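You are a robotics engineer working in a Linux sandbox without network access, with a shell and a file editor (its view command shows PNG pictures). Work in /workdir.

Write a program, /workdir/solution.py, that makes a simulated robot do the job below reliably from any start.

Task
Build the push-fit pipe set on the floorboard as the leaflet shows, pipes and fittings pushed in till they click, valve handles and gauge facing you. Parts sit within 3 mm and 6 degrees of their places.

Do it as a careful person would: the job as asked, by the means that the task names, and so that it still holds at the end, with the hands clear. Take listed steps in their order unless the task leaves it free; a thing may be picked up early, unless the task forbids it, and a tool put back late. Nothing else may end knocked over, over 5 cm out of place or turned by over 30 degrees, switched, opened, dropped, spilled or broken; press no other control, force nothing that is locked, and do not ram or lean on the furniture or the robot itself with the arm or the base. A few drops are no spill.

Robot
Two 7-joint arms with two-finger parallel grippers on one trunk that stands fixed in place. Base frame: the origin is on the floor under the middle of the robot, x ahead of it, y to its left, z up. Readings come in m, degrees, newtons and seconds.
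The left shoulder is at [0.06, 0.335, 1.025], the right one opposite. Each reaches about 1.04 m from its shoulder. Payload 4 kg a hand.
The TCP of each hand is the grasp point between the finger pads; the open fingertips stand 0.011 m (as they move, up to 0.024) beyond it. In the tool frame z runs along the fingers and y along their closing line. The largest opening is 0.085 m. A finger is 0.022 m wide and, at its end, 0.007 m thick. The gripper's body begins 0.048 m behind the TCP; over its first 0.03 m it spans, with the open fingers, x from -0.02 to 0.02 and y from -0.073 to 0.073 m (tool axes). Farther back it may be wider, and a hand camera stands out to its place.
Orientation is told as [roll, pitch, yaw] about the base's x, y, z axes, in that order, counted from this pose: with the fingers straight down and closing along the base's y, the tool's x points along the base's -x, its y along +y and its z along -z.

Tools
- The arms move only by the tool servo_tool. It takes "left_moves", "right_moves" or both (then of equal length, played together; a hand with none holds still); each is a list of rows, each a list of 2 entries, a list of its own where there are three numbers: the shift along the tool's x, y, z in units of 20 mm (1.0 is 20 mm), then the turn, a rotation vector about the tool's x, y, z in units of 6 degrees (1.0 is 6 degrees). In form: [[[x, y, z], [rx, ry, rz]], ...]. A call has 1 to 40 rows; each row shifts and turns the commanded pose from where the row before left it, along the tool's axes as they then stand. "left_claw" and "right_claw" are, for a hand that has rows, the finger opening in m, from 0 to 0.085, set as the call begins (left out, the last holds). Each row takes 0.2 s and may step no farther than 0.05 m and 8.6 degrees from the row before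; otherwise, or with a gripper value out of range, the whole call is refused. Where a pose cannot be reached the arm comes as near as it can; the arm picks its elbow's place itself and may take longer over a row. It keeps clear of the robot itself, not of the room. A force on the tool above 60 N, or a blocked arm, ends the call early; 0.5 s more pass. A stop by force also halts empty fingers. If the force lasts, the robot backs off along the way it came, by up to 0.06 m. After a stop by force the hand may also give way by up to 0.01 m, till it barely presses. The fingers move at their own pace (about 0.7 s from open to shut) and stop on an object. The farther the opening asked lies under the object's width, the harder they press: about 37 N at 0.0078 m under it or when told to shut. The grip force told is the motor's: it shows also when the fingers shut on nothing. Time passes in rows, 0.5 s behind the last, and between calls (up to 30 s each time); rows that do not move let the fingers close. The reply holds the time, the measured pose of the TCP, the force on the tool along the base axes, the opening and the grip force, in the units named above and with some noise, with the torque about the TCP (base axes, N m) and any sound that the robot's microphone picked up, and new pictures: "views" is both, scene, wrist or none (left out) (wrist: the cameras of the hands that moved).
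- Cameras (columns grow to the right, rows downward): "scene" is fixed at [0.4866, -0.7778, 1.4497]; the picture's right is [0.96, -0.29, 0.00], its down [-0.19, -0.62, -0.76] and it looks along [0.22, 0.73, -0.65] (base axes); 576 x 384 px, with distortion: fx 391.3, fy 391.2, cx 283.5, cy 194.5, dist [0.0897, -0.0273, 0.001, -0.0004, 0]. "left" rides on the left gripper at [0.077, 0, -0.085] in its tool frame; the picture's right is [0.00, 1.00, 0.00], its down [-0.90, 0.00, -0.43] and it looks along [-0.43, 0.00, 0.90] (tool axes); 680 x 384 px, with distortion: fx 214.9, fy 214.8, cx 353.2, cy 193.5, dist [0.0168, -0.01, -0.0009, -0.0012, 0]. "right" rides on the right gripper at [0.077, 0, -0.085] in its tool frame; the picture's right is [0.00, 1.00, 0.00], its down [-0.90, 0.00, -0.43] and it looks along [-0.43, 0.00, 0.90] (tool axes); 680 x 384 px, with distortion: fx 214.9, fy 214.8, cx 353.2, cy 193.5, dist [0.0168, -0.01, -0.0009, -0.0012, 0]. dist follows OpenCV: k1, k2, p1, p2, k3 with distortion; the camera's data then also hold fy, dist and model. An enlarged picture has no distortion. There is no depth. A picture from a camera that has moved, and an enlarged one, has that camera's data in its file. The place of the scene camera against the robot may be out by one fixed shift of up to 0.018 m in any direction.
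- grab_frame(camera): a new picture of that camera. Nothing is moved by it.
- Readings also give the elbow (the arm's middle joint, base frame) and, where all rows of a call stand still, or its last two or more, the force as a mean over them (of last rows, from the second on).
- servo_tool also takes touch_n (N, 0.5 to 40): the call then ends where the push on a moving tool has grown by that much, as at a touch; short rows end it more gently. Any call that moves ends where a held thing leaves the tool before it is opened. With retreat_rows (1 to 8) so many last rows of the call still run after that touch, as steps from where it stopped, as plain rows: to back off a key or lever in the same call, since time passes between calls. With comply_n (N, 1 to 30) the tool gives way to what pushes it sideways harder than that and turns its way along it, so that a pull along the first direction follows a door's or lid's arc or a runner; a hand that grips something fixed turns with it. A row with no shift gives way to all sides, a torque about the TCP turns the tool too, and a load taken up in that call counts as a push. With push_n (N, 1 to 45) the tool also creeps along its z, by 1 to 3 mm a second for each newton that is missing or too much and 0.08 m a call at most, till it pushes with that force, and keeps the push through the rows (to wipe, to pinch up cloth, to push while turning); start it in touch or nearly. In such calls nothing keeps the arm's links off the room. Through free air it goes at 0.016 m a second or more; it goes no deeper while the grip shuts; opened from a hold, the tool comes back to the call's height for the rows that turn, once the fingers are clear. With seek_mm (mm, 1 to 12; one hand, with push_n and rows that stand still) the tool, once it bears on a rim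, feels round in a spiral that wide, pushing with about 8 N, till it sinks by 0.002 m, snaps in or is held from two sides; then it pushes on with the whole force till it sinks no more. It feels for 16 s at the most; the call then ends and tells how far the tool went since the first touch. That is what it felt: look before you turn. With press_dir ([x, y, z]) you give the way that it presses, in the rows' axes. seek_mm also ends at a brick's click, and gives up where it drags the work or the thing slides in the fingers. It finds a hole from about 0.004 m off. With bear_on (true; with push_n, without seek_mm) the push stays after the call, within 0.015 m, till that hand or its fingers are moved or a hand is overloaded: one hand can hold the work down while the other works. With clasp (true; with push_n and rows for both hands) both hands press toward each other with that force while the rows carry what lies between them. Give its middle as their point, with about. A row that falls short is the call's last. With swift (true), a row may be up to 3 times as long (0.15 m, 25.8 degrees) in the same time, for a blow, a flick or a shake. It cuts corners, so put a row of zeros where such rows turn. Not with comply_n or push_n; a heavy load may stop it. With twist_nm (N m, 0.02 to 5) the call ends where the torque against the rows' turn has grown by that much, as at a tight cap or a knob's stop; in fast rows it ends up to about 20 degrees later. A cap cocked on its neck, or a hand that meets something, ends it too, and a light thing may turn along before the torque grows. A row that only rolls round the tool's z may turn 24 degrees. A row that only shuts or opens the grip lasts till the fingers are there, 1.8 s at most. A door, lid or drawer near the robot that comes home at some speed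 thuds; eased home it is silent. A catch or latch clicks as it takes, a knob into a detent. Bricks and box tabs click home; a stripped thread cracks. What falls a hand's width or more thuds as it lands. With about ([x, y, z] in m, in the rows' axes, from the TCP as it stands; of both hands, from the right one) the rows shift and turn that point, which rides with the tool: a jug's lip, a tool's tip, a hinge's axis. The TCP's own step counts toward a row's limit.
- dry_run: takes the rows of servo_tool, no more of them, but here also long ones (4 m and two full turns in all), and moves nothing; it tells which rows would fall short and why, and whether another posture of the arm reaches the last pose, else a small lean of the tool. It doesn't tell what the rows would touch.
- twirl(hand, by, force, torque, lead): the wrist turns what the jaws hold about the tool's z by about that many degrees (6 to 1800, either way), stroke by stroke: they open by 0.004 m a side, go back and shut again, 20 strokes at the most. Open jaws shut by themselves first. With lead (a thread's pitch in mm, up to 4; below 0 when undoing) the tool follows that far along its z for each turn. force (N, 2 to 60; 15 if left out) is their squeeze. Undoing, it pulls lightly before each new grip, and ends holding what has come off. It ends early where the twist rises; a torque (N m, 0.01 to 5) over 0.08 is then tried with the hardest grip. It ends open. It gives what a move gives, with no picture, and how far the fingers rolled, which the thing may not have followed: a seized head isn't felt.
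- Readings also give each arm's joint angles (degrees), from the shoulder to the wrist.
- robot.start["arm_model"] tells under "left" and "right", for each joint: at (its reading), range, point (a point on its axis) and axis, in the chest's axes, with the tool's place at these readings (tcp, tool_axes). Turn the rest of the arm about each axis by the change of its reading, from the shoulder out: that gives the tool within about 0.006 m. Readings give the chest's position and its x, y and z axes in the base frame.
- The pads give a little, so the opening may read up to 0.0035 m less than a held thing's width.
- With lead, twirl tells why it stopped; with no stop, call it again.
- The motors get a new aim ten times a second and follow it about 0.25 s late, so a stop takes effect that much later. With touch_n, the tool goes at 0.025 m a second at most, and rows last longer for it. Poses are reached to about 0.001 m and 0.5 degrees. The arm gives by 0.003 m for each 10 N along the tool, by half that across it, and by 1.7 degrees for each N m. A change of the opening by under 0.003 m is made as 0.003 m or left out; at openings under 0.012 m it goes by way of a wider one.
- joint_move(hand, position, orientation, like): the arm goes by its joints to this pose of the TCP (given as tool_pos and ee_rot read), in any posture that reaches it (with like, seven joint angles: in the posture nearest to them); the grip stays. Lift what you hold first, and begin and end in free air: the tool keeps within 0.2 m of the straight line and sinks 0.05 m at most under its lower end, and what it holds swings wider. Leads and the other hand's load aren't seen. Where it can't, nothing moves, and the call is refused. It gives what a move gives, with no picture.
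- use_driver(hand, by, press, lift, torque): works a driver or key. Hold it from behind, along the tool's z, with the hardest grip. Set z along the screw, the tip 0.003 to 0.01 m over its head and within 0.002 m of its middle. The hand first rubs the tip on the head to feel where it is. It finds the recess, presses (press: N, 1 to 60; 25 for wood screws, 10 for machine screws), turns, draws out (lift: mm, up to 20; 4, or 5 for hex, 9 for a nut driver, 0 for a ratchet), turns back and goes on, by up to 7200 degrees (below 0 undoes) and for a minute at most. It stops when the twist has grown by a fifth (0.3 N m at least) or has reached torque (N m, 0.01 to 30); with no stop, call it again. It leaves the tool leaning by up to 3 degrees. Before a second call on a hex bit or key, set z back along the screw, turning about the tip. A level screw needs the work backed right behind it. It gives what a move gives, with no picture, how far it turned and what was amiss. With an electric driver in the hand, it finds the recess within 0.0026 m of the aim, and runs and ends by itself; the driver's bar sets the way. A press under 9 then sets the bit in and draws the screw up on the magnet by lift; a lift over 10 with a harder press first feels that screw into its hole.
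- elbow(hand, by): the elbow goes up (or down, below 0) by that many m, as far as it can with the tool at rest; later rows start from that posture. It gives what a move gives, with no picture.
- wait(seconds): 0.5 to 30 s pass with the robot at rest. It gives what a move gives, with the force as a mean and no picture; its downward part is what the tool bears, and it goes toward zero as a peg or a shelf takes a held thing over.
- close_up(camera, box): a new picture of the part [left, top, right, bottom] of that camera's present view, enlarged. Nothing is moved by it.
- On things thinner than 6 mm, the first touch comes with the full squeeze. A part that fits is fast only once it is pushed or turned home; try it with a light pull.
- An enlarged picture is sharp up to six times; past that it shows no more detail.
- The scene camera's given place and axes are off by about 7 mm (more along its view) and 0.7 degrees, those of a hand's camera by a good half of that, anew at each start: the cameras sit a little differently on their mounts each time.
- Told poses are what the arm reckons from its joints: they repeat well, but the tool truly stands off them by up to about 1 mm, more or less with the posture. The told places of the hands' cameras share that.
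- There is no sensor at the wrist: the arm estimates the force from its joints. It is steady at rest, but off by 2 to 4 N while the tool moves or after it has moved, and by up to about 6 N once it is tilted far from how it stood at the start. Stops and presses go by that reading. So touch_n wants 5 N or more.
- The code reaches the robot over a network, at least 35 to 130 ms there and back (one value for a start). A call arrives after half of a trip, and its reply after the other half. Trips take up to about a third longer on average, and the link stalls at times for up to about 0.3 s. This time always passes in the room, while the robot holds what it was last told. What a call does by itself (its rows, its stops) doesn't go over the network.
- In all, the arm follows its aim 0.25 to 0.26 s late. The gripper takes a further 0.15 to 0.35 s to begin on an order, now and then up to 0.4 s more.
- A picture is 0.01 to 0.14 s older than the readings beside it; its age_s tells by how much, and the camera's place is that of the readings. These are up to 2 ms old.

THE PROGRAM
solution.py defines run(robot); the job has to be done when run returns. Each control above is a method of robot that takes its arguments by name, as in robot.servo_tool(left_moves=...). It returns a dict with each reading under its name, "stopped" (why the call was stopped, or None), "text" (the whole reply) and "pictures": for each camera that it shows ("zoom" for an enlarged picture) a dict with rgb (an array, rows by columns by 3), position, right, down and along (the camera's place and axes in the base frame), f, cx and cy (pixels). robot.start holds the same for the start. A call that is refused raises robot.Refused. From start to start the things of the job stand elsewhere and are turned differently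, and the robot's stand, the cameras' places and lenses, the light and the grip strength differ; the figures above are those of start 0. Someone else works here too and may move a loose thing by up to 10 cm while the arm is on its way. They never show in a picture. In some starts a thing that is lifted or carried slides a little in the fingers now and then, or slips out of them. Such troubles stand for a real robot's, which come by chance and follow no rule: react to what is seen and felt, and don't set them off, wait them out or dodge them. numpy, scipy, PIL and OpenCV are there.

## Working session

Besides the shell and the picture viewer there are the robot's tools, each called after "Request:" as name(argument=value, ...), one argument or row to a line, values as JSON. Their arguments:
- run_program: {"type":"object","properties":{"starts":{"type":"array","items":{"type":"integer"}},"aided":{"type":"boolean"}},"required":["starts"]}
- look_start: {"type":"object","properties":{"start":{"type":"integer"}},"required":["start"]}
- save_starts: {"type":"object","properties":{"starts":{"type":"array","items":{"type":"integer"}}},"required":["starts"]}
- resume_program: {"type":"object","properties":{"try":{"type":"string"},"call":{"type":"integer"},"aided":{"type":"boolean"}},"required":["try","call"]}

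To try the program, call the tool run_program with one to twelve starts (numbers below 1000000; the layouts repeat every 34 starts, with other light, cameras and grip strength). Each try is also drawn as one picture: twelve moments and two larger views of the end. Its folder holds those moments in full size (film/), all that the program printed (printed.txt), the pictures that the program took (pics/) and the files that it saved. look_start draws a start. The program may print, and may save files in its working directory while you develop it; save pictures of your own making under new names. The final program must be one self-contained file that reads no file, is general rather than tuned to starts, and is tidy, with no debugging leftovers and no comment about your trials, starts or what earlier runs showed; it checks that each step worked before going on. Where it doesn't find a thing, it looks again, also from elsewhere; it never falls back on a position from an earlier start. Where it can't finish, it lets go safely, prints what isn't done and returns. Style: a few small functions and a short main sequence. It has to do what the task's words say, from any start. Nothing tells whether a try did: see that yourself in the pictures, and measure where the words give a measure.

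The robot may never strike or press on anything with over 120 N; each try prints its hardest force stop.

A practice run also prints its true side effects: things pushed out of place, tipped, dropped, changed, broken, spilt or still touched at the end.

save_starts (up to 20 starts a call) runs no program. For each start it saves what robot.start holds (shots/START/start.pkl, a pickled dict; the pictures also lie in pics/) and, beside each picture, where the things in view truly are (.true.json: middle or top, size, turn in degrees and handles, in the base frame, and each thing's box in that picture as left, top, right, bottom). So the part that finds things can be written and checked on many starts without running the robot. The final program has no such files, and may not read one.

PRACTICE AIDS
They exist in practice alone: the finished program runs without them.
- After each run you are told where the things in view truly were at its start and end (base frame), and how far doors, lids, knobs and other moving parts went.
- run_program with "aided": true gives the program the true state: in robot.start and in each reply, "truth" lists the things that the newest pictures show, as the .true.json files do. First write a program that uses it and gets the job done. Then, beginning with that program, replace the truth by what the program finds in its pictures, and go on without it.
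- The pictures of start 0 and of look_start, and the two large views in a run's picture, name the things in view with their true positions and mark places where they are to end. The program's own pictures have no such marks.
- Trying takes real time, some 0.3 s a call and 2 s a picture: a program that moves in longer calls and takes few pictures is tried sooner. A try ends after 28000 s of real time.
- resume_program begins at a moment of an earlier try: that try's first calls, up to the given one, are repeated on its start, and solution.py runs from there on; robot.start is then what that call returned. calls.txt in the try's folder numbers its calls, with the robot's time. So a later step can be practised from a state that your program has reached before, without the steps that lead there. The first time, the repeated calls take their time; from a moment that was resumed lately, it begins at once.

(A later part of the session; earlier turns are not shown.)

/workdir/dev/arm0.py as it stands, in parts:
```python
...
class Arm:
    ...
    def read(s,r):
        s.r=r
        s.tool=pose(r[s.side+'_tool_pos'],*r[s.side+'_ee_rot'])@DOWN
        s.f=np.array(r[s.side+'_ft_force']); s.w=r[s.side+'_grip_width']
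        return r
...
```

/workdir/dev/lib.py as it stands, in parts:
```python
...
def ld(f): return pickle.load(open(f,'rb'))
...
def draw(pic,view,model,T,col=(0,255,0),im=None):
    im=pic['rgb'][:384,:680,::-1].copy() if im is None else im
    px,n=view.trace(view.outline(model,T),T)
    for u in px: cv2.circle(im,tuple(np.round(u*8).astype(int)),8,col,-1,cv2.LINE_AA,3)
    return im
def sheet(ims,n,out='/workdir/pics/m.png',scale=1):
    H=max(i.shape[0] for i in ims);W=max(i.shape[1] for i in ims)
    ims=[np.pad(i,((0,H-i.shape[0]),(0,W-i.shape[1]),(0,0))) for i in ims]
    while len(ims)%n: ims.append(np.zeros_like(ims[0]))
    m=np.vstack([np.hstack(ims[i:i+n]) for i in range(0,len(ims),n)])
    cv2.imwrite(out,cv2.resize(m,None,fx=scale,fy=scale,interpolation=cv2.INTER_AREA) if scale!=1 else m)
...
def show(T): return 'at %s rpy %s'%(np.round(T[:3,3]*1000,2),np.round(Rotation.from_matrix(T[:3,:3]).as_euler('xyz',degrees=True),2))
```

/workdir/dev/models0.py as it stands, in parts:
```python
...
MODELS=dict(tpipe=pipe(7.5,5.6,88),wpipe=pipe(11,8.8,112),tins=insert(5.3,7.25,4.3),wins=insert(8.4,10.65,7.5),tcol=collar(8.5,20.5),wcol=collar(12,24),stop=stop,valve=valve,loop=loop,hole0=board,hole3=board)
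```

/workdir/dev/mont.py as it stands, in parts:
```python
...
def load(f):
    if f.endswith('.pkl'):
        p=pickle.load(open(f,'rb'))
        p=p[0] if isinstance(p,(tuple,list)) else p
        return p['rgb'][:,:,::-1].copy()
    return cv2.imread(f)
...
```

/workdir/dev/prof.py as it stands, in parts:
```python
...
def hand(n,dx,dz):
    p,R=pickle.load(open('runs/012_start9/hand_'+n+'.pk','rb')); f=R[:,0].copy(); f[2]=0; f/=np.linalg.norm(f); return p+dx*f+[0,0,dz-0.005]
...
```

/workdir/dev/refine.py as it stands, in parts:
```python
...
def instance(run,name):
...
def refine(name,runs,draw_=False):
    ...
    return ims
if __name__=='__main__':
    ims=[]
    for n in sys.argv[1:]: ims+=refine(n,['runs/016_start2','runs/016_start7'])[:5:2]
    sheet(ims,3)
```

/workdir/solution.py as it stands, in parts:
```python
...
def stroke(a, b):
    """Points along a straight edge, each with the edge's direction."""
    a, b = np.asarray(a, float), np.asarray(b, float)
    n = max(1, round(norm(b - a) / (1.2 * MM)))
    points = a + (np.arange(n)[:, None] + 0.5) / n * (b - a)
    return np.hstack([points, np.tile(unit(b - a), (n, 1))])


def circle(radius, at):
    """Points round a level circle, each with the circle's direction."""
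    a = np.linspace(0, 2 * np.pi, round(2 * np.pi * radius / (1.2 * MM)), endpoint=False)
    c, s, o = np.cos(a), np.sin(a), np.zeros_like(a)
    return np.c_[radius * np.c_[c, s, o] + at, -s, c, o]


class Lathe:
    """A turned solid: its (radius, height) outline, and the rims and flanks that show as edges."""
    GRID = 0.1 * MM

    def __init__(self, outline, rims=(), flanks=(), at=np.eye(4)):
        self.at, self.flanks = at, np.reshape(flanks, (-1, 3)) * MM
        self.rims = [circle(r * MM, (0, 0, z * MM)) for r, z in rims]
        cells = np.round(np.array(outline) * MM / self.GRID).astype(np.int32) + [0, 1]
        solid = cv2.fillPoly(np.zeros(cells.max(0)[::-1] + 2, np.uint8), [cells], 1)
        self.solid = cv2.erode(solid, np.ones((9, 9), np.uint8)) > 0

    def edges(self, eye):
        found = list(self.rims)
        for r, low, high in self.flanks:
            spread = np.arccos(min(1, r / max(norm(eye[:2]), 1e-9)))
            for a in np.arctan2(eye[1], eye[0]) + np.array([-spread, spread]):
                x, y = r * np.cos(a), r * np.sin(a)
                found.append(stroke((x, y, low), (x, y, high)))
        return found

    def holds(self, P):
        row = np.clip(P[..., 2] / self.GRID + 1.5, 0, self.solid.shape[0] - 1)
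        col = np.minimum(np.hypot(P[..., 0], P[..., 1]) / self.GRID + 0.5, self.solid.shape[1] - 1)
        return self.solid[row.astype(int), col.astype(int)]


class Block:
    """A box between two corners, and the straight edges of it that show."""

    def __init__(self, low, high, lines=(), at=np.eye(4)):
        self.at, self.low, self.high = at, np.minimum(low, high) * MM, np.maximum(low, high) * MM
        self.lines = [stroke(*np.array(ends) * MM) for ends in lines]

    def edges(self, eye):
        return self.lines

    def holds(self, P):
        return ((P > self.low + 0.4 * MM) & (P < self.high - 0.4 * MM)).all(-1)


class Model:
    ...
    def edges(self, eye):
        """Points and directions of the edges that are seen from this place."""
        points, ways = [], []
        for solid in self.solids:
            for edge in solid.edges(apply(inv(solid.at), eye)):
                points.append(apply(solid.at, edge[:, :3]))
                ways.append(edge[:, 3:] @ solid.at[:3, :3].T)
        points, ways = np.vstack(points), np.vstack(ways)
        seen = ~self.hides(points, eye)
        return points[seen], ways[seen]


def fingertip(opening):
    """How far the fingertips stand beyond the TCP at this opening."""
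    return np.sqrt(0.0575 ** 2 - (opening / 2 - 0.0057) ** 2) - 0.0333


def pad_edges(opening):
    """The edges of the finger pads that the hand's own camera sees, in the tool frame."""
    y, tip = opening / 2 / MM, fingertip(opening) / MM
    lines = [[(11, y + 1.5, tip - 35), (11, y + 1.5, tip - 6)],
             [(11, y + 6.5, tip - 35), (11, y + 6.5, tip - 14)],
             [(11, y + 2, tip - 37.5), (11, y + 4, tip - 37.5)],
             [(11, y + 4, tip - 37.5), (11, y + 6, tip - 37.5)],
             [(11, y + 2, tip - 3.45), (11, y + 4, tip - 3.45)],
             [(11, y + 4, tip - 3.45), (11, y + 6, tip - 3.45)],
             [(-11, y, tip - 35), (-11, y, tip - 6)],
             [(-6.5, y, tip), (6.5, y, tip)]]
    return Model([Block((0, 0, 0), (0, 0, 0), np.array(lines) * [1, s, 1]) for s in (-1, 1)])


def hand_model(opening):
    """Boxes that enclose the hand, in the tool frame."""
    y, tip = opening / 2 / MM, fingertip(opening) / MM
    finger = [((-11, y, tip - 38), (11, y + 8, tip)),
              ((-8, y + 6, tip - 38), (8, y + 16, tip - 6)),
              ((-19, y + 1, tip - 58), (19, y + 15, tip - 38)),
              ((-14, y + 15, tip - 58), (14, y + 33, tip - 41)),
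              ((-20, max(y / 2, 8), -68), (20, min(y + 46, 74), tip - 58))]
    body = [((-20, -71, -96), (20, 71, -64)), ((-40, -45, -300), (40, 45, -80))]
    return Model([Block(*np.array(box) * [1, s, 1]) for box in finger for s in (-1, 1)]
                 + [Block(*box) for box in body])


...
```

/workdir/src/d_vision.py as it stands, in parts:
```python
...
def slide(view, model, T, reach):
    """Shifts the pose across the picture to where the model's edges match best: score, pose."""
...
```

View /workdir/pics/m.png

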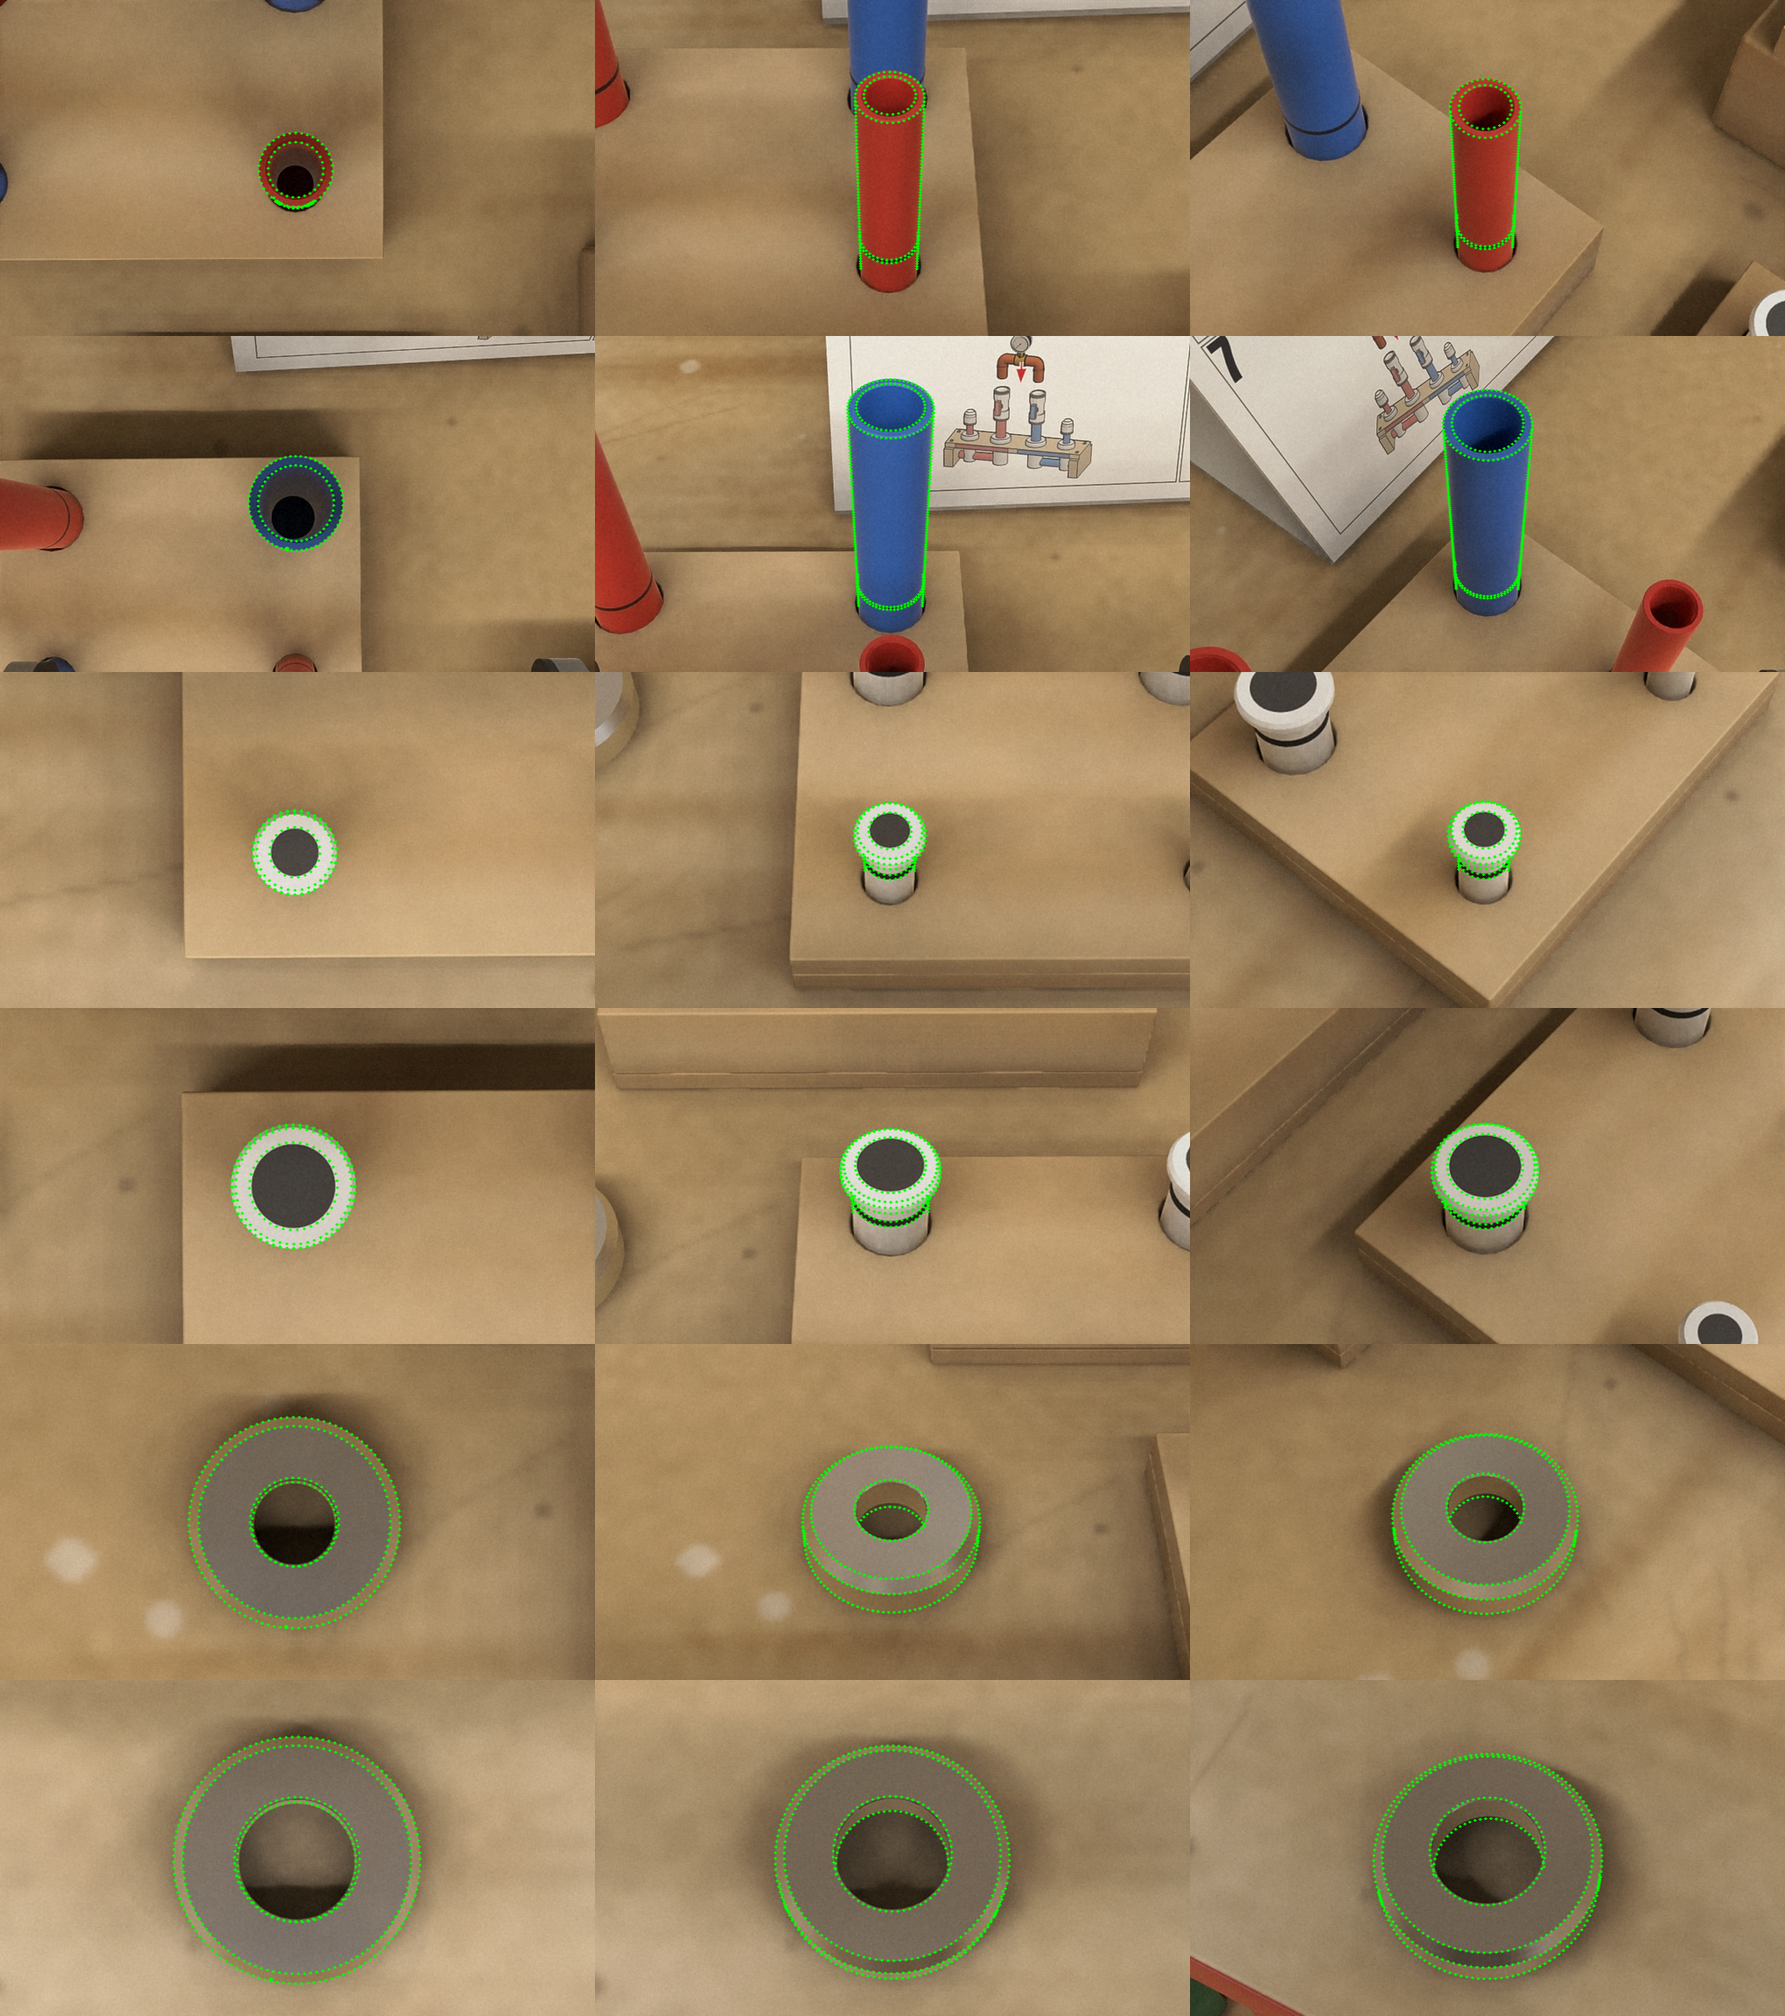

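```bash
cd /workdir; for d in runs/016_start2 runs/016_start7; do stat -c '%y %n' $d/left_mount.pk $d/hole3_4.pkl $d/film.png; done; cat > /tmp/a.py <<'EOF'
exec(open('/workdir/dev/refine.py').read().replace("__name__=='__main__'","0"))
ps,vs,T0=instance('runs/016_start7','tpipe'); m=MODELS['tpipe']
s,T=slide(vs[0],m,T0,0.008); print(s,show(T))
ims=[draw(ps[0][0],vs[0],m,T0),draw(ps[0][0],vs[0],m,T)]
for f in ('full_stop','full_tins'): ims.append(ld(f'runs/012_start9/{f}.pkl')[0]['rgb'][:,:,::-1].copy())
sheet(ims,2)
EOF
python3 /tmp/a.py; ls runs/014_start1/film
```

```text
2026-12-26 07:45:14.121150988 +0000 runs/016_start2/left_mount.pk
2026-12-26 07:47:27.621687460 +0000 runs/016_start2/hole3_4.pkl
1970-01-01 00:00:00.000000000 +0000 runs/016_start2/film.png
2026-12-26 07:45:14.122237867 +0000 runs/016_start7/left_mount.pk
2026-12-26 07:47:23.267480814 +0000 runs/016_start7/hole3_4.pkl
1970-01-01 00:00:00.000000000 +0000 runs/016_start7/film.png
0.6112091298006019 at [781.02 228.95 745.94] rpy [0. 0. 0.]
00_0s.png
01_37s.png
02_76s.png
03_141s.png
04_187s.png
05_238s.png
06_321s.png
07_376s.png
08_414s.png
09_471s.png
10_531s.png
11_570s.png
```

View /workdir/pics/m.png

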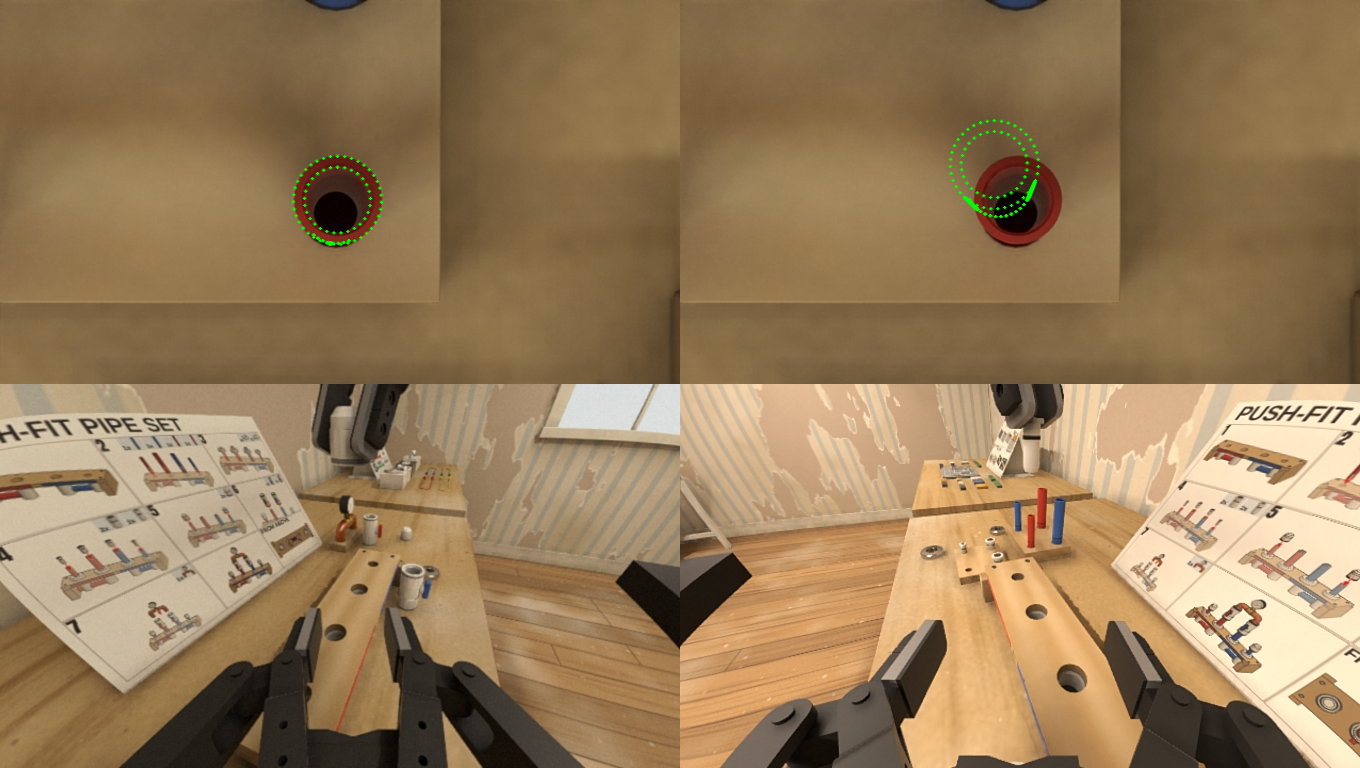

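```bash
cd /workdir; df -h . | tail -1; du -sh runs; python3 - <<'EOF'
import pickle,numpy as np
for i in range(20):
    s=pickle.load(open(f'shots/{i}/start.pkl','rb'))
    print(i,*[f"{k[0]} {s[k+'_tool_pos']} {s[k+'_ee_rot']} j7 {s[k+'_joint angles'][6]} w {s[k+'_grip_width']} f {s['pictures'][k]['f']:.0f}" for k in('left','right')],s['chest position'])
print(s['pictures']['left'].keys())
EOF
python3 -c "
import cv2
a=cv2.imread('/workdir/runs/014_start1/film/11_570s.png');b=cv2.imread('/workdir/runs/014_start1/film/09_471s.png');print(a.shape)
import numpy as np
cv2.imwrite('/workdir/pics/m.png',cv2.resize(np.hstack([a,b]),None,fx=1.3,fy=1.3))"
```

```text
/dev/vda        252G  2.1G   80G   3% /
610M	runs
0 l [0.5281, 0.1283, 1.0117] [0.0, 0.0, 0.0] j7 143.1 w 0.0852 f 215 r [0.393, -0.2391, 1.1068] [0.1, -0.1, -0.1] j7 140.7 w 0.0852 f 215 [-0.0001, 0.0, 1.0247]
1 l [0.3296, 0.5501, 1.0697] [-0.1, 0.1, 0.1] j7 -139.5 w 0.0853 f 215 r [0.4726, -0.269, 1.0302] [0.0, 0.0, -0.1] j7 141.1 w 0.0853 f 215 [0.0, -0.0, 1.0249]
2 l [0.5168, 0.1673, 1.0402] [0.0, -0.1, 0.0] j7 148.5 w 0.0851 f 215 r [0.4215, -0.184, 1.0983] [0.1, -0.1, -0.1] j7 142.4 w 0.0851 f 215 [0.0001, 0.0001, 1.0249]
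3 l [0.4465, 0.1075, 1.0887] [0.1, 0.2, -0.1] j7 142.7 w 0.0853 f 215 r [0.4945, -0.2261, 1.0678] [0.1, -0.1, -0.1] j7 141.9 w 0.0853 f 215 [-0.0002, 0.0001, 1.0248]
4 l [0.4502, 0.0912, 1.074] [0.0, 0.1, 0.0] j7 141.6 w 0.0851 f 215 r [0.4556, -0.2966, 1.0938] [0.0, -0.1, -0.1] j7 144.6 w 0.0851 f 215 [0.0001, -0.0001, 1.0249]
5 l [0.4229, 0.1804, 1.088] [0.0, 0.0, 0.0] j7 141.6 w 0.0853 f 215 r [0.4681, -0.2768, 1.0952] [-0.1, 0.0, 0.0] j7 145.8 w 0.0853 f 215 [0.0, 0.0001, 1.0249]
6 l [0.3303, 0.5509, 1.0571] [0.1, -0.1, -0.1] j7 -138.5 w 0.0851 f 215 r [0.4867, -0.2423, 1.0062] [0.0, -0.1, 0.0] j7 144.0 w 0.0851 f 215 [0.0001, -0.0, 1.0247]
7 l [0.4239, 0.6322, 1.0037] [0.0, 0.0, 0.0] j7 -134.9 w 0.0852 f 215 r [0.4991, -0.2159, 1.0358] [0.1, -0.1, -0.1] j7 139.8 w 0.0852 f 215 [0.0001, -0.0001, 1.0247]
8 l [0.444, 0.6072, 1.0613] [0.0, -0.1, -0.2] j7 -134.0 w 0.0851 f 215 r [0.4568, -0.2941, 1.072] [-0.1, -0.2, 0.1] j7 141.7 w 0.0851 f 215 [0.0, 0.0003, 1.0248]
9 l [0.4456, 0.1131, 1.0673] [0.0, 0.1, 0.0] j7 143.0 w 0.0853 f 215 r [0.4926, -0.2301, 1.0296] [0.0, -0.1, 0.0] j7 140.1 w 0.0853 f 215 [0.0, 0.0001, 1.0248]
10 l [0.4162, 0.1949, 1.0868] [0.0, 0.0, 0.0] j7 153.7 w 0.0853 f 215 r [0.489, -0.2379, 1.071] [0.0, -0.1, -0.1] j7 141.6 w 0.0853 f 215 [-0.0, -0.0001, 1.0248]
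11 l [0.4241, 0.1781, 1.105] [0.0, 0.0, 0.0] j7 152.5 w 0.0852 f 215 r [0.4824, -0.2513, 1.0797] [0.1, -0.1, -0.1] j7 143.3 w 0.0852 f 215 [0.0001, 0.0001, 1.0247]
12 l [0.4909, 0.2353, 1.044] [0.0, 0.0, 0.1] j7 138.0 w 0.0852 f 215 r [0.509, -0.1902, 1.02] [0.0, 0.1, -0.1] j7 141.5 w 0.0852 f 215 [-0.0, 0.0001, 1.0248]
13 l [0.4996, 0.215, 1.0176] [0.0, -0.1, 0.0] j7 144.7 w 0.0851 f 215 r [0.4842, -0.2472, 1.0391] [0.0, 0.0, 0.0] j7 147.9 w 0.0851 f 215 [0.0001, 0.0, 1.0248]
14 l [0.4461, 0.1109, 1.1062] [0.0, 0.0, 0.0] j7 143.1 w 0.0851 f 215 r [0.4935, -0.229, 1.0108] [0.0, -0.1, -0.1] j7 138.9 w 0.0851 f 215 [-0.0001, -0.0001, 1.0249]
15 l [0.4413, 0.13, 1.0918] [0.0, 0.0, 0.1] j7 141.7 w 0.0851 f 215 r [0.4877, -0.2406, 1.0347] [0.0, 0.0, -0.2] j7 142.6 w 0.0851 f 215 [0.0001, 0.0, 1.0249]
16 l [0.5022, 0.2081, 1.0098] [0.0, 0.0, 0.0] j7 133.0 w 0.0853 f 215 r [0.4207, -0.1859, 1.0962] [0.1, -0.1, 0.0] j7 142.3 w 0.0853 f 215 [0.0001, 0.0001, 1.0248]
17 l [0.4994, 0.2147, 1.0573] [0.0, 0.0, -0.1] j7 138.5 w 0.0853 f 215 r [0.4283, -0.1664, 1.1069] [0.1, 0.0, 0.0] j7 144.5 w 0.0853 f 215 [-0.0001, 0.0, 1.0249]
18 l [0.4169, 0.194, 1.0841] [0.0, 0.0, 0.0] j7 153.4 w 0.0851 f 215 r [0.4968, -0.2208, 1.0553] [0.2, -0.1, -0.2] j7 141.0 w 0.0851 f 215 [0.0002, -0.0001, 1.0248]
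19 l [0.5178, 0.1651, 1.0322] [0.0, 0.0, 0.0] j7 144.7 w 0.0851 f 215 r [0.4144, -0.1989, 1.1008] [0.0, 0.0, 0.1] j7 138.4 w 0.0851 f 215 [0.0, 0.0001, 1.025]
dict_keys(['position', 'right', 'down', 'along', 'f', 'cx', 'cy', 'fy', 'dist', 'model', 'age_s', 'rgb'])
(400, 640, 3)
```

View /workdir/pics/m.png

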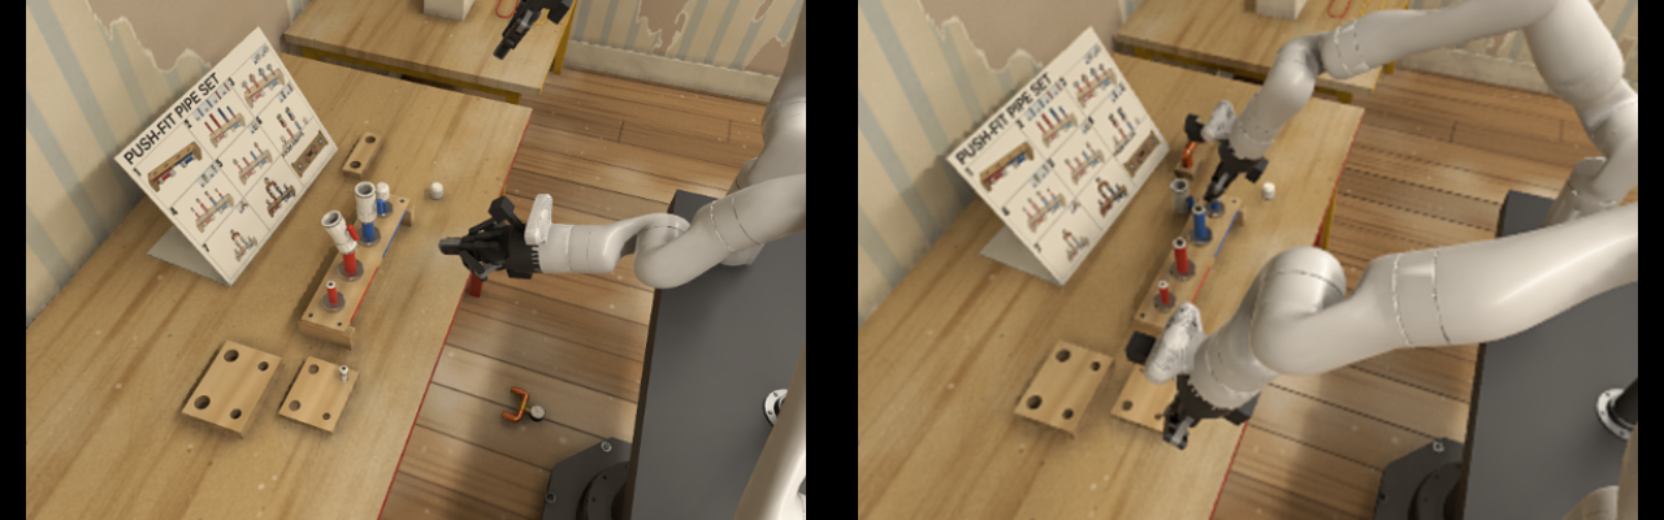

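```bash
cd /workdir && cat > src/a_head.py <<'EOF'
"""Builds the push-fit pipe set on the floorboard, in the order of the leaflet.

Every thing is found by fitting the edges of a simple solid model to pictures from the hand
cameras. Lengths are in m and angles in degrees; the models' measures are given in mm.
A pose is a 4 x 4 matrix. A part's frame has its origin at its foot, z up its axis and its
handle or dial towards -x.
"""
from collections import namedtuple
from copy import copy
from functools import cached_property
from itertools import product

import cv2
import numpy as np
from scipy.spatial.transform import Rotation

MM = 0.001
UP = np.array([0.0, 0.0, 1.0])
inv = np.linalg.inv
norm = np.linalg.norm


class Trouble(Exception):
    """Something did not go as it should."""


# ---------------------------------------------------------------- poses

def pose(at=(0, 0, 0), roll=0, pitch=0, yaw=0):
    T = np.eye(4)
    T[:3, :3] = Rotation.from_euler('xyz', [roll, pitch, yaw], degrees=True).as_matrix()
    T[:3, 3] = at
    return T


def apply(T, points):
    return np.asarray(points) @ T[:3, :3].T + T[:3, 3]


def shifted(T, by):
    T = T.copy()
    T[:3, 3] += by
    return T


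def turned(T, rotvec, about):
    """The pose turned about a point by a rotation vector (radians, outer axes)."""
    turn = np.eye(4)
    turn[:3, :3] = Rotation.from_rotvec(rotvec).as_matrix()
    return shifted(turn @ shifted(T, -about), about)


def turn_between(A, B):
    return Rotation.from_matrix(B[:3, :3] @ A[:3, :3].T).as_rotvec()


def heading(v):
    return np.degrees(np.arctan2(v[1], v[0]))


def tilt(T):
    return np.degrees(np.arccos(np.clip(T[2, 2], -1, 1)))


def unit(v):
    return v / np.maximum(norm(v, axis=-1, keepdims=True), 1e-12)

EOF
cat > src/b_models.py <<'EOF'

# ---------------------------------------------------------------- models

def stroke(a, b, gap=1.2 * MM):
    """Points along a straight edge, each with the edge's direction."""
    a, b = np.asarray(a, float), np.asarray(b, float)
    n = max(1, round(norm(b - a) / gap))
    points = a + (np.arange(n)[:, None] + 0.5) / n * (b - a)
    return np.hstack([points, np.tile(unit(b - a), (n, 1))])


def circle(radius, z, gap=1.2 * MM):
    """Points round a level circle, each with the circle's direction."""
    a = np.linspace(0, 2 * np.pi, max(1, round(2 * np.pi * radius / gap)), endpoint=False)
    c, s, o = np.cos(a), np.sin(a), np.zeros_like(a)
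    return np.c_[radius * c, radius * s, o + z, -s, c, o]


class Lathe:
    """A turned solid: its (radius, height) outline, and the rims and flanks that show as edges."""
    GRID = 0.1 * MM

    def __init__(self, outline, rims=(), flanks=(), at=np.eye(4)):
        self.at, self.flanks = at, np.reshape(flanks, (-1, 3)) * MM
        self.rims = [circle(r * MM, z * MM) for r, z in rims]
        outline = np.array(outline) * MM
        cells = np.round(outline / self.GRID).astype(np.int32) + [0, 1]
        solid = cv2.fillPoly(np.zeros(cells.max(0)[::-1] + 2, np.uint8), [cells], 1)
        self.solid = cv2.erode(solid, np.ones((9, 9), np.uint8)) > 0
        stations = np.vstack([stroke(a, b, 6 * MM)[:, :2] for a, b in zip(outline, outline[1:])])
        self.skin = np.vstack([circle(r, z, 6 * MM)[:, :3] for r, z in np.r_[outline, stations]])

    def edges(self, eye):
        found = list(self.rims)
        for r, low, high in self.flanks:
            spread = np.arccos(min(1, r / max(norm(eye[:2]), 1e-9)))
            for a in np.arctan2(eye[1], eye[0]) + np.array([-spread, spread]):
                x, y = r * np.cos(a), r * np.sin(a)
                found.append(stroke((x, y, low), (x, y, high)))
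        return found

    def holds(self, P):
        row = np.clip(P[..., 2] / self.GRID + 1.5, 0, self.solid.shape[0] - 1)
        col = np.minimum(np.hypot(P[..., 0], P[..., 1]) / self.GRID + 0.5, self.solid.shape[1] - 1)
        return self.solid[row.astype(int), col.astype(int)]


class Block:
    """A box between two corners, and the straight edges of it that show."""

    def __init__(self, low, high, lines=(), at=np.eye(4)):
        self.at, self.low, self.high = at, np.minimum(low, high) * MM, np.maximum(low, high) * MM
        self.lines = [stroke(*np.array(ends) * MM) for ends in lines]

    @property
    def skin(self):
        axes = [np.linspace(a, b, int((b - a) / (7 * MM)) + 2) for a, b in zip(self.low, self.high)]
        grid = np.stack(np.meshgrid(*axes), -1).reshape(-1, 3)
        return grid[((grid == self.low) | (grid == self.high)).any(1)]

    def edges(self, eye):
        return self.lines

    def holds(self, P):
        return ((P > self.low + 0.4 * MM) & (P < self.high - 0.4 * MM)).all(-1)


class Model:
    """Solids that make up one thing, with spots on it that must have certain colours.

    It turns most readily about its pivot, and nothing of it shows under the height low.
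    """

    def __init__(self, solids, spots=(), pivot=(0, 0, 0), low=-np.inf):
        self.solids, self.pivot, self.low = solids, np.array(pivot) * MM, low * MM
        self.spots = [(colour, np.array(points, float) * MM) for colour, points in spots]

    def above(self, low):
        model = copy(self)
        model.low = low
        return model

    def solids_at(self, T):
        moved = [copy(solid) for solid in self.solids]
        for solid in moved:
            solid.at = T @ solid.at
        return moved

    @cached_property
    def skin(self):
        return np.vstack([apply(solid.at, solid.skin) for solid in self.solids])

    def holds(self, P):
        return np.any([s.holds(apply(inv(s.at), P)) for s in self.solids], axis=0)

    def shows(self, points, eye):
        steps = np.r_[1:40:1.2, 40:130:3][:, None, None] * MM
        hidden = self.holds(points + steps * unit(eye - points)).any(0)
        return ~hidden & (points[:, 2] >= self.low)

    def edges(self, eye):
        """Points and directions of the edges that are seen from this place."""
        points, ways = [], []
        for solid in self.solids:
            for edge in solid.edges(apply(inv(solid.at), eye)):
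                points.append(apply(solid.at, edge[:, :3]))
                ways.append(edge[:, 3:] @ solid.at[:3, :3].T)
        points, ways = np.vstack(points), np.vstack(ways)
        seen = self.shows(points, eye)
        return points[seen], ways[seen]


# ---------------------------------------------------------------- the hand

FINGERS_DOWN = np.diag([-1.0, 1.0, -1.0, 1.0])
NOMINAL_MOUNT = pose((0.077, 0, -0.085), roll=-25.45, yaw=90)
WIDEST = 0.085
LEVEL = 25  # the hand's lean at which its camera looks straight down


def leaning(at, lean=LEVEL, yaw=0):
    """The tool pose whose fingers lean forward from straight down, with the camera on top."""
    return pose(at, 0, lean, 180 + yaw) @ FINGERS_DOWN


def fingertip(opening):
    """How far the fingertips stand beyond the TCP at this opening."""
    return np.sqrt(0.0575 ** 2 - (opening / 2 - 0.0057) ** 2) - 0.0333


def pad_edges(opening):
    """The edges of the finger pads that the hand's own camera sees, in the tool frame."""
    y, tip = opening / 2 / MM, fingertip(opening) / MM
    lines = [[(11, y + 1.5, tip - 35), (11, y + 1.5, tip - 6)],
             [(11, y + 6.5, tip - 35), (11, y + 6.5, tip - 14)],
             [(11, y + 2, tip - 37.5), (11, y + 6, tip - 37.5)],
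             [(11, y + 2, tip - 3.45), (11, y + 6, tip - 3.45)],
             [(-11, y, tip - 35), (-11, y, tip - 6)],
             [(-6.5, y, tip), (6.5, y, tip)]]
    return Model([Block((0, 0, 0), (0, 0, 0), np.array(lines) * [1, s, 1]) for s in (-1, 1)])


def hand_model(opening):
    """Boxes that enclose the hand, in the tool frame."""
    y, tip = opening / 2 / MM, fingertip(opening) / MM
    finger = [((-11, y, tip - 38), (11, y + 8, tip)),
              ((-8, y + 6, tip - 38), (8, y + 16, tip - 6)),
              ((-19, y + 1, tip - 58), (19, y + 15, tip - 38)),
              ((-14, y + 15, tip - 58), (14, y + 33, tip - 41)),
              ((-20, max(y / 2, 8), -68), (20, min(y + 46, 74), tip - 58))]
    body = [((-20, -30, -64), (20, 30, -48)), ((-20, -71, -96), (20, 71, -64)),
            ((-45, -48, -300), (45, 48, -80)), ((45, -22, -112), (100, 22, -66)),
            ((45, -48, -180), (78, 48, -130))]
    return Model([Block(*np.array(box) * [1, s, 1]) for box in finger for s in (-1, 1)]
                 + [Block(*box) for box in body])


def clearance(tool, hand, points):
    """How far the hand keeps from these points; below 0 where it would hit one."""
    P = apply(inv(tool), points)
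    P = P[(np.abs(P[:, :2]) < 0.11).all(1)]
    return min(np.maximum(box.low - P, P - box.high).max(1).min(initial=1) for box in hand.solids)

EOF
cat > src/c_parts.py <<'EOF'

# ---------------------------------------------------------------- the parts and the leaflet

def ring(radius, z):
    return circle(radius, z, radius / 2)[:, :3]


class Kind:
    """A kind of part, with its measures in mm.

    The pads close on its width, and reach down to the height grip. As laid out, its foot is
    raised over the bench and sunk in a rack.
    """

    def __init__(self, name, solids, spots, width, height, grip, raised=0, sunk=0,
                 leans=(25, 35, 45), clicks=True, faces=False):
        self.name, self.leans, self.clicks, self.faces = name, leans, clicks, faces
        self.model = Model(solids, spots, pivot=(0, 0, (grip + height) / 2))
        self.width, self.height, self.grip, self.raised, self.sunk = (
            np.array([width, height, grip, raised, sunk]) * MM)


def pipe(size, colour, r, bore, length):
    body = Lathe([(bore, 0), (r, 0), (r, length), (bore, length)],
                 [(r, length - 0.5), (bore, length - 0.8), (r, 35.6), (r, 33.9), (r, 2)],
                 [(r, 2, length - 1)])
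    spots = [(colour, np.r_[ring(r - 1, length), ring(r, length - 20)])]
    return Kind(f'{size} {colour} pipe', [body], spots, 2 * r, length, length - 36, 6, 18)


def collar(size, hole, r):
    body = Lathe([(hole + 2, 0), (r, 0), (r, 8), (r - 2, 11), (hole, 11), (hole, 2)],
                 [(hole + 0.15, 11), (r - 2, 11), (r, 7.8), (r, 0), (hole, 2)], [(r, 0, 8)])
    return Kind(f'{size} collar', [body], [('plain', ring(hole + 5, 11))], 2 * r, 11, 1.5,
                leans=(35, 45), clicks=False)


def insert(size, stem):
    r = stem + 2.1
    body = Lathe([(0, 0), (stem, 0), (stem, 26), (r, 26), (r, 27.2), (r - 0.7, 28.5), (0, 28.5)],
                 [(stem - 1.35, 28.5), (r, 27.2), (r, 26), (stem, 19.7), (stem, 17.8), (stem, 2)],
                 [(stem, 2, 26)])
    spots = [('plain', np.r_[ring(2, 28.5), ring(stem, 28.5), ring(stem, 13)])]
    return Kind(f'{size} insert', [body], spots, 2 * r, 28.5, 19.5, 8, 10, clicks=False)


def stop_end():
    body = Lathe([(0, 0), (14, 0), (14, 20), (13.1, 20), (13.1, 26), (9, 31), (0, 31)],
                 [(9, 31), (13.1, 26), (13.9, 20), (13.9, 4.2), (13.9, 0)],
                 [(13.95, 1, 19), (13.1, 20, 26)])
    spots = [('plain', np.r_[ring(5, 31), ring(11, 28.6), ring(14, 12)])]
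    return Kind('stop end', [body], spots, 28, 31, 4)


def valve(colour):
    body = Lathe([(0, 0), (17.5, 0), (17.5, 24), (15.6, 24), (15.6, 50), (17.5, 50), (17.5, 72),
                  (14, 72), (11.6, 68.3), (11.6, 49), (0, 49)],
                 [(17.4, 72), (14, 72), (11.6, 68.3), (17.5, 66.7), (17.4, 24), (17.3, 4)],
                 [(17.4, 1, 23), (15.6, 25, 49), (17.4, 51, 71)])
    handle = Lathe([(0, 21), (4.8, 21), (4.8, 51), (0, 51)], [(4.9, 50)], [(5.1, 23, 48)],
                   pose((-27 * MM, 0, 0)))
    spots = [('plain', np.r_[ring(15.7, 72), ring(17.5, 58)]),
             (colour, np.r_[ring(2, 51), ring(4.8, 44), ring(4.8, 30)] - [27, 0, 0])]
    return Kind(f'{colour} valve', [body, handle], spots, 35, 72, 44, faces=True)


def gauge_loop():
    gauge = Lathe([(0, 0), (21.3, 0), (21.3, 22), (0, 22)], [(21.2, 0), (19.1, 22)],
                  [(21.3, 1, 21)], pose((11 * MM, 0, 89 * MM), pitch=-90))
    bar = Lathe([(0, 0), (11, 0), (11, 33), (12, 33), (12, 59), (11, 59), (11, 92), (0, 92)],
                [(11.5, 33), (11.5, 59)], [(10.8, 10, 32), (12.1, 33, 59), (10.8, 60, 82)],
                pose((0, 46 * MM, 45 * MM), roll=90))
    legs = [Lathe([(0, 0), (11, 0), (11, 26), (12, 26), (12, 29), (11, 29), (11, 45), (0, 45)],
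                  [(12, 29), (11, 1)], [(10.95, 1, 26)], pose((0, y * MM, 0))) for y in (-43, 43)]
    spots = [('copper', [(x, y, 45 + z) for y in (-32, -22, 22, 32)
                         for x, z in ((-11, 0), (-7.8, 7.8), (0, 11), (7.8, 7.8), (11, 0))]),
             ('plain', [(0, 0, 110.3), (0, -10, 107.8), (0, 10, 107.8), (-11, 0, 95), (11, 0, 95)])]
    return Kind('gauge loop', [gauge, bar, *legs], spots, 43, 110, 68, 6, 14, faces=True)


HOLES = (118, 43, -43, -118)
BOARD_HEIGHT = 58 * MM
BOARD = Model([Lathe([(0, 0), (1, 0)], [(r, 0)], at=pose((0, y * MM, 0)))
               for y, r in zip(HOLES, (9.5, 13, 13, 9.5))]
              + [Lathe([(0, 0), (1, 0)], [(4, 1)], at=pose((x * MM, y * MM, 0)))
                 for x in (-27, 27) for y in (-154, 154)]
              + [Block((-40, -165, -58), (40, 165, 0),
                       [[(40 * s, -165, 0), (40 * s, 165, 0)] for s in (-1, 1)]
                       + [[(-40, 165 * s, 0), (40, 165 * s, 0)] for s in (-1, 1)]),
                 Block((-48, -168, -58), (48, 168, -12))])

PIPES = (pipe('thin', 'red', 7.5, 5.65, 88), pipe('wide', 'red', 11, 8.75, 112),
         pipe('wide', 'blue', 11, 8.75, 112), pipe('thin', 'blue', 7.5, 5.65, 88))
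COLLARS = collar('thin', 8.05, 20.5), collar('wide', 11.55, 24)
INSERTS = insert('thin', 5.35), insert('wide', 8.5)
STOP_END, VALVES, LOOP = stop_end(), (valve('red'), valve('blue')), gauge_loop()

Step = namedtuple('Step', 'kind seat mouth host')


def leaflet():
    """The steps in their order, all in the board's frame.

    Each has a part, its seat, the height of the mouth that it enters, and what shows of the
    parts that take it.
    """
    def step(kind, y, depth, hosts):
        mouth = max((host.seat[2, 3] + host.kind.height for host in hosts), default=0)
        solids = [solid for host in hosts for solid in host.kind.model.solids_at(host.seat)]
        shown = hosts[0].mouth / MM + (12 if hosts[0].kind in PIPES else 0) if hosts else 0
        host = Model(solids, pivot=(0, y, mouth / MM), low=shown) if hosts else BOARD
        return Step(kind, pose((0, y * MM, mouth - depth * MM)), mouth, host)

    pipes = [step(kind, y, 34, []) for kind, y in zip(PIPES, HOLES)]
    sizes = list(zip((0, 1, 1, 0), HOLES, pipes))
    collars = [step(COLLARS[i], y, below.kind.height / MM - 34, [below]) for i, y, below in sizes]
    inserts = [step(INSERTS[i], y, 26, [below]) for i, y, below in sizes]
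    stop_ends = [step(STOP_END, HOLES[i], 19.5, [inserts[i]]) for i in (0, 3)]
    valves = [step(kind, HOLES[i], 23, [inserts[i]]) for i, kind in zip((1, 2), VALVES)]
    return pipes + collars + inserts + stop_ends + valves + [step(LOOP, 0, 22, valves)]

EOF
```

```text
(no output)
```

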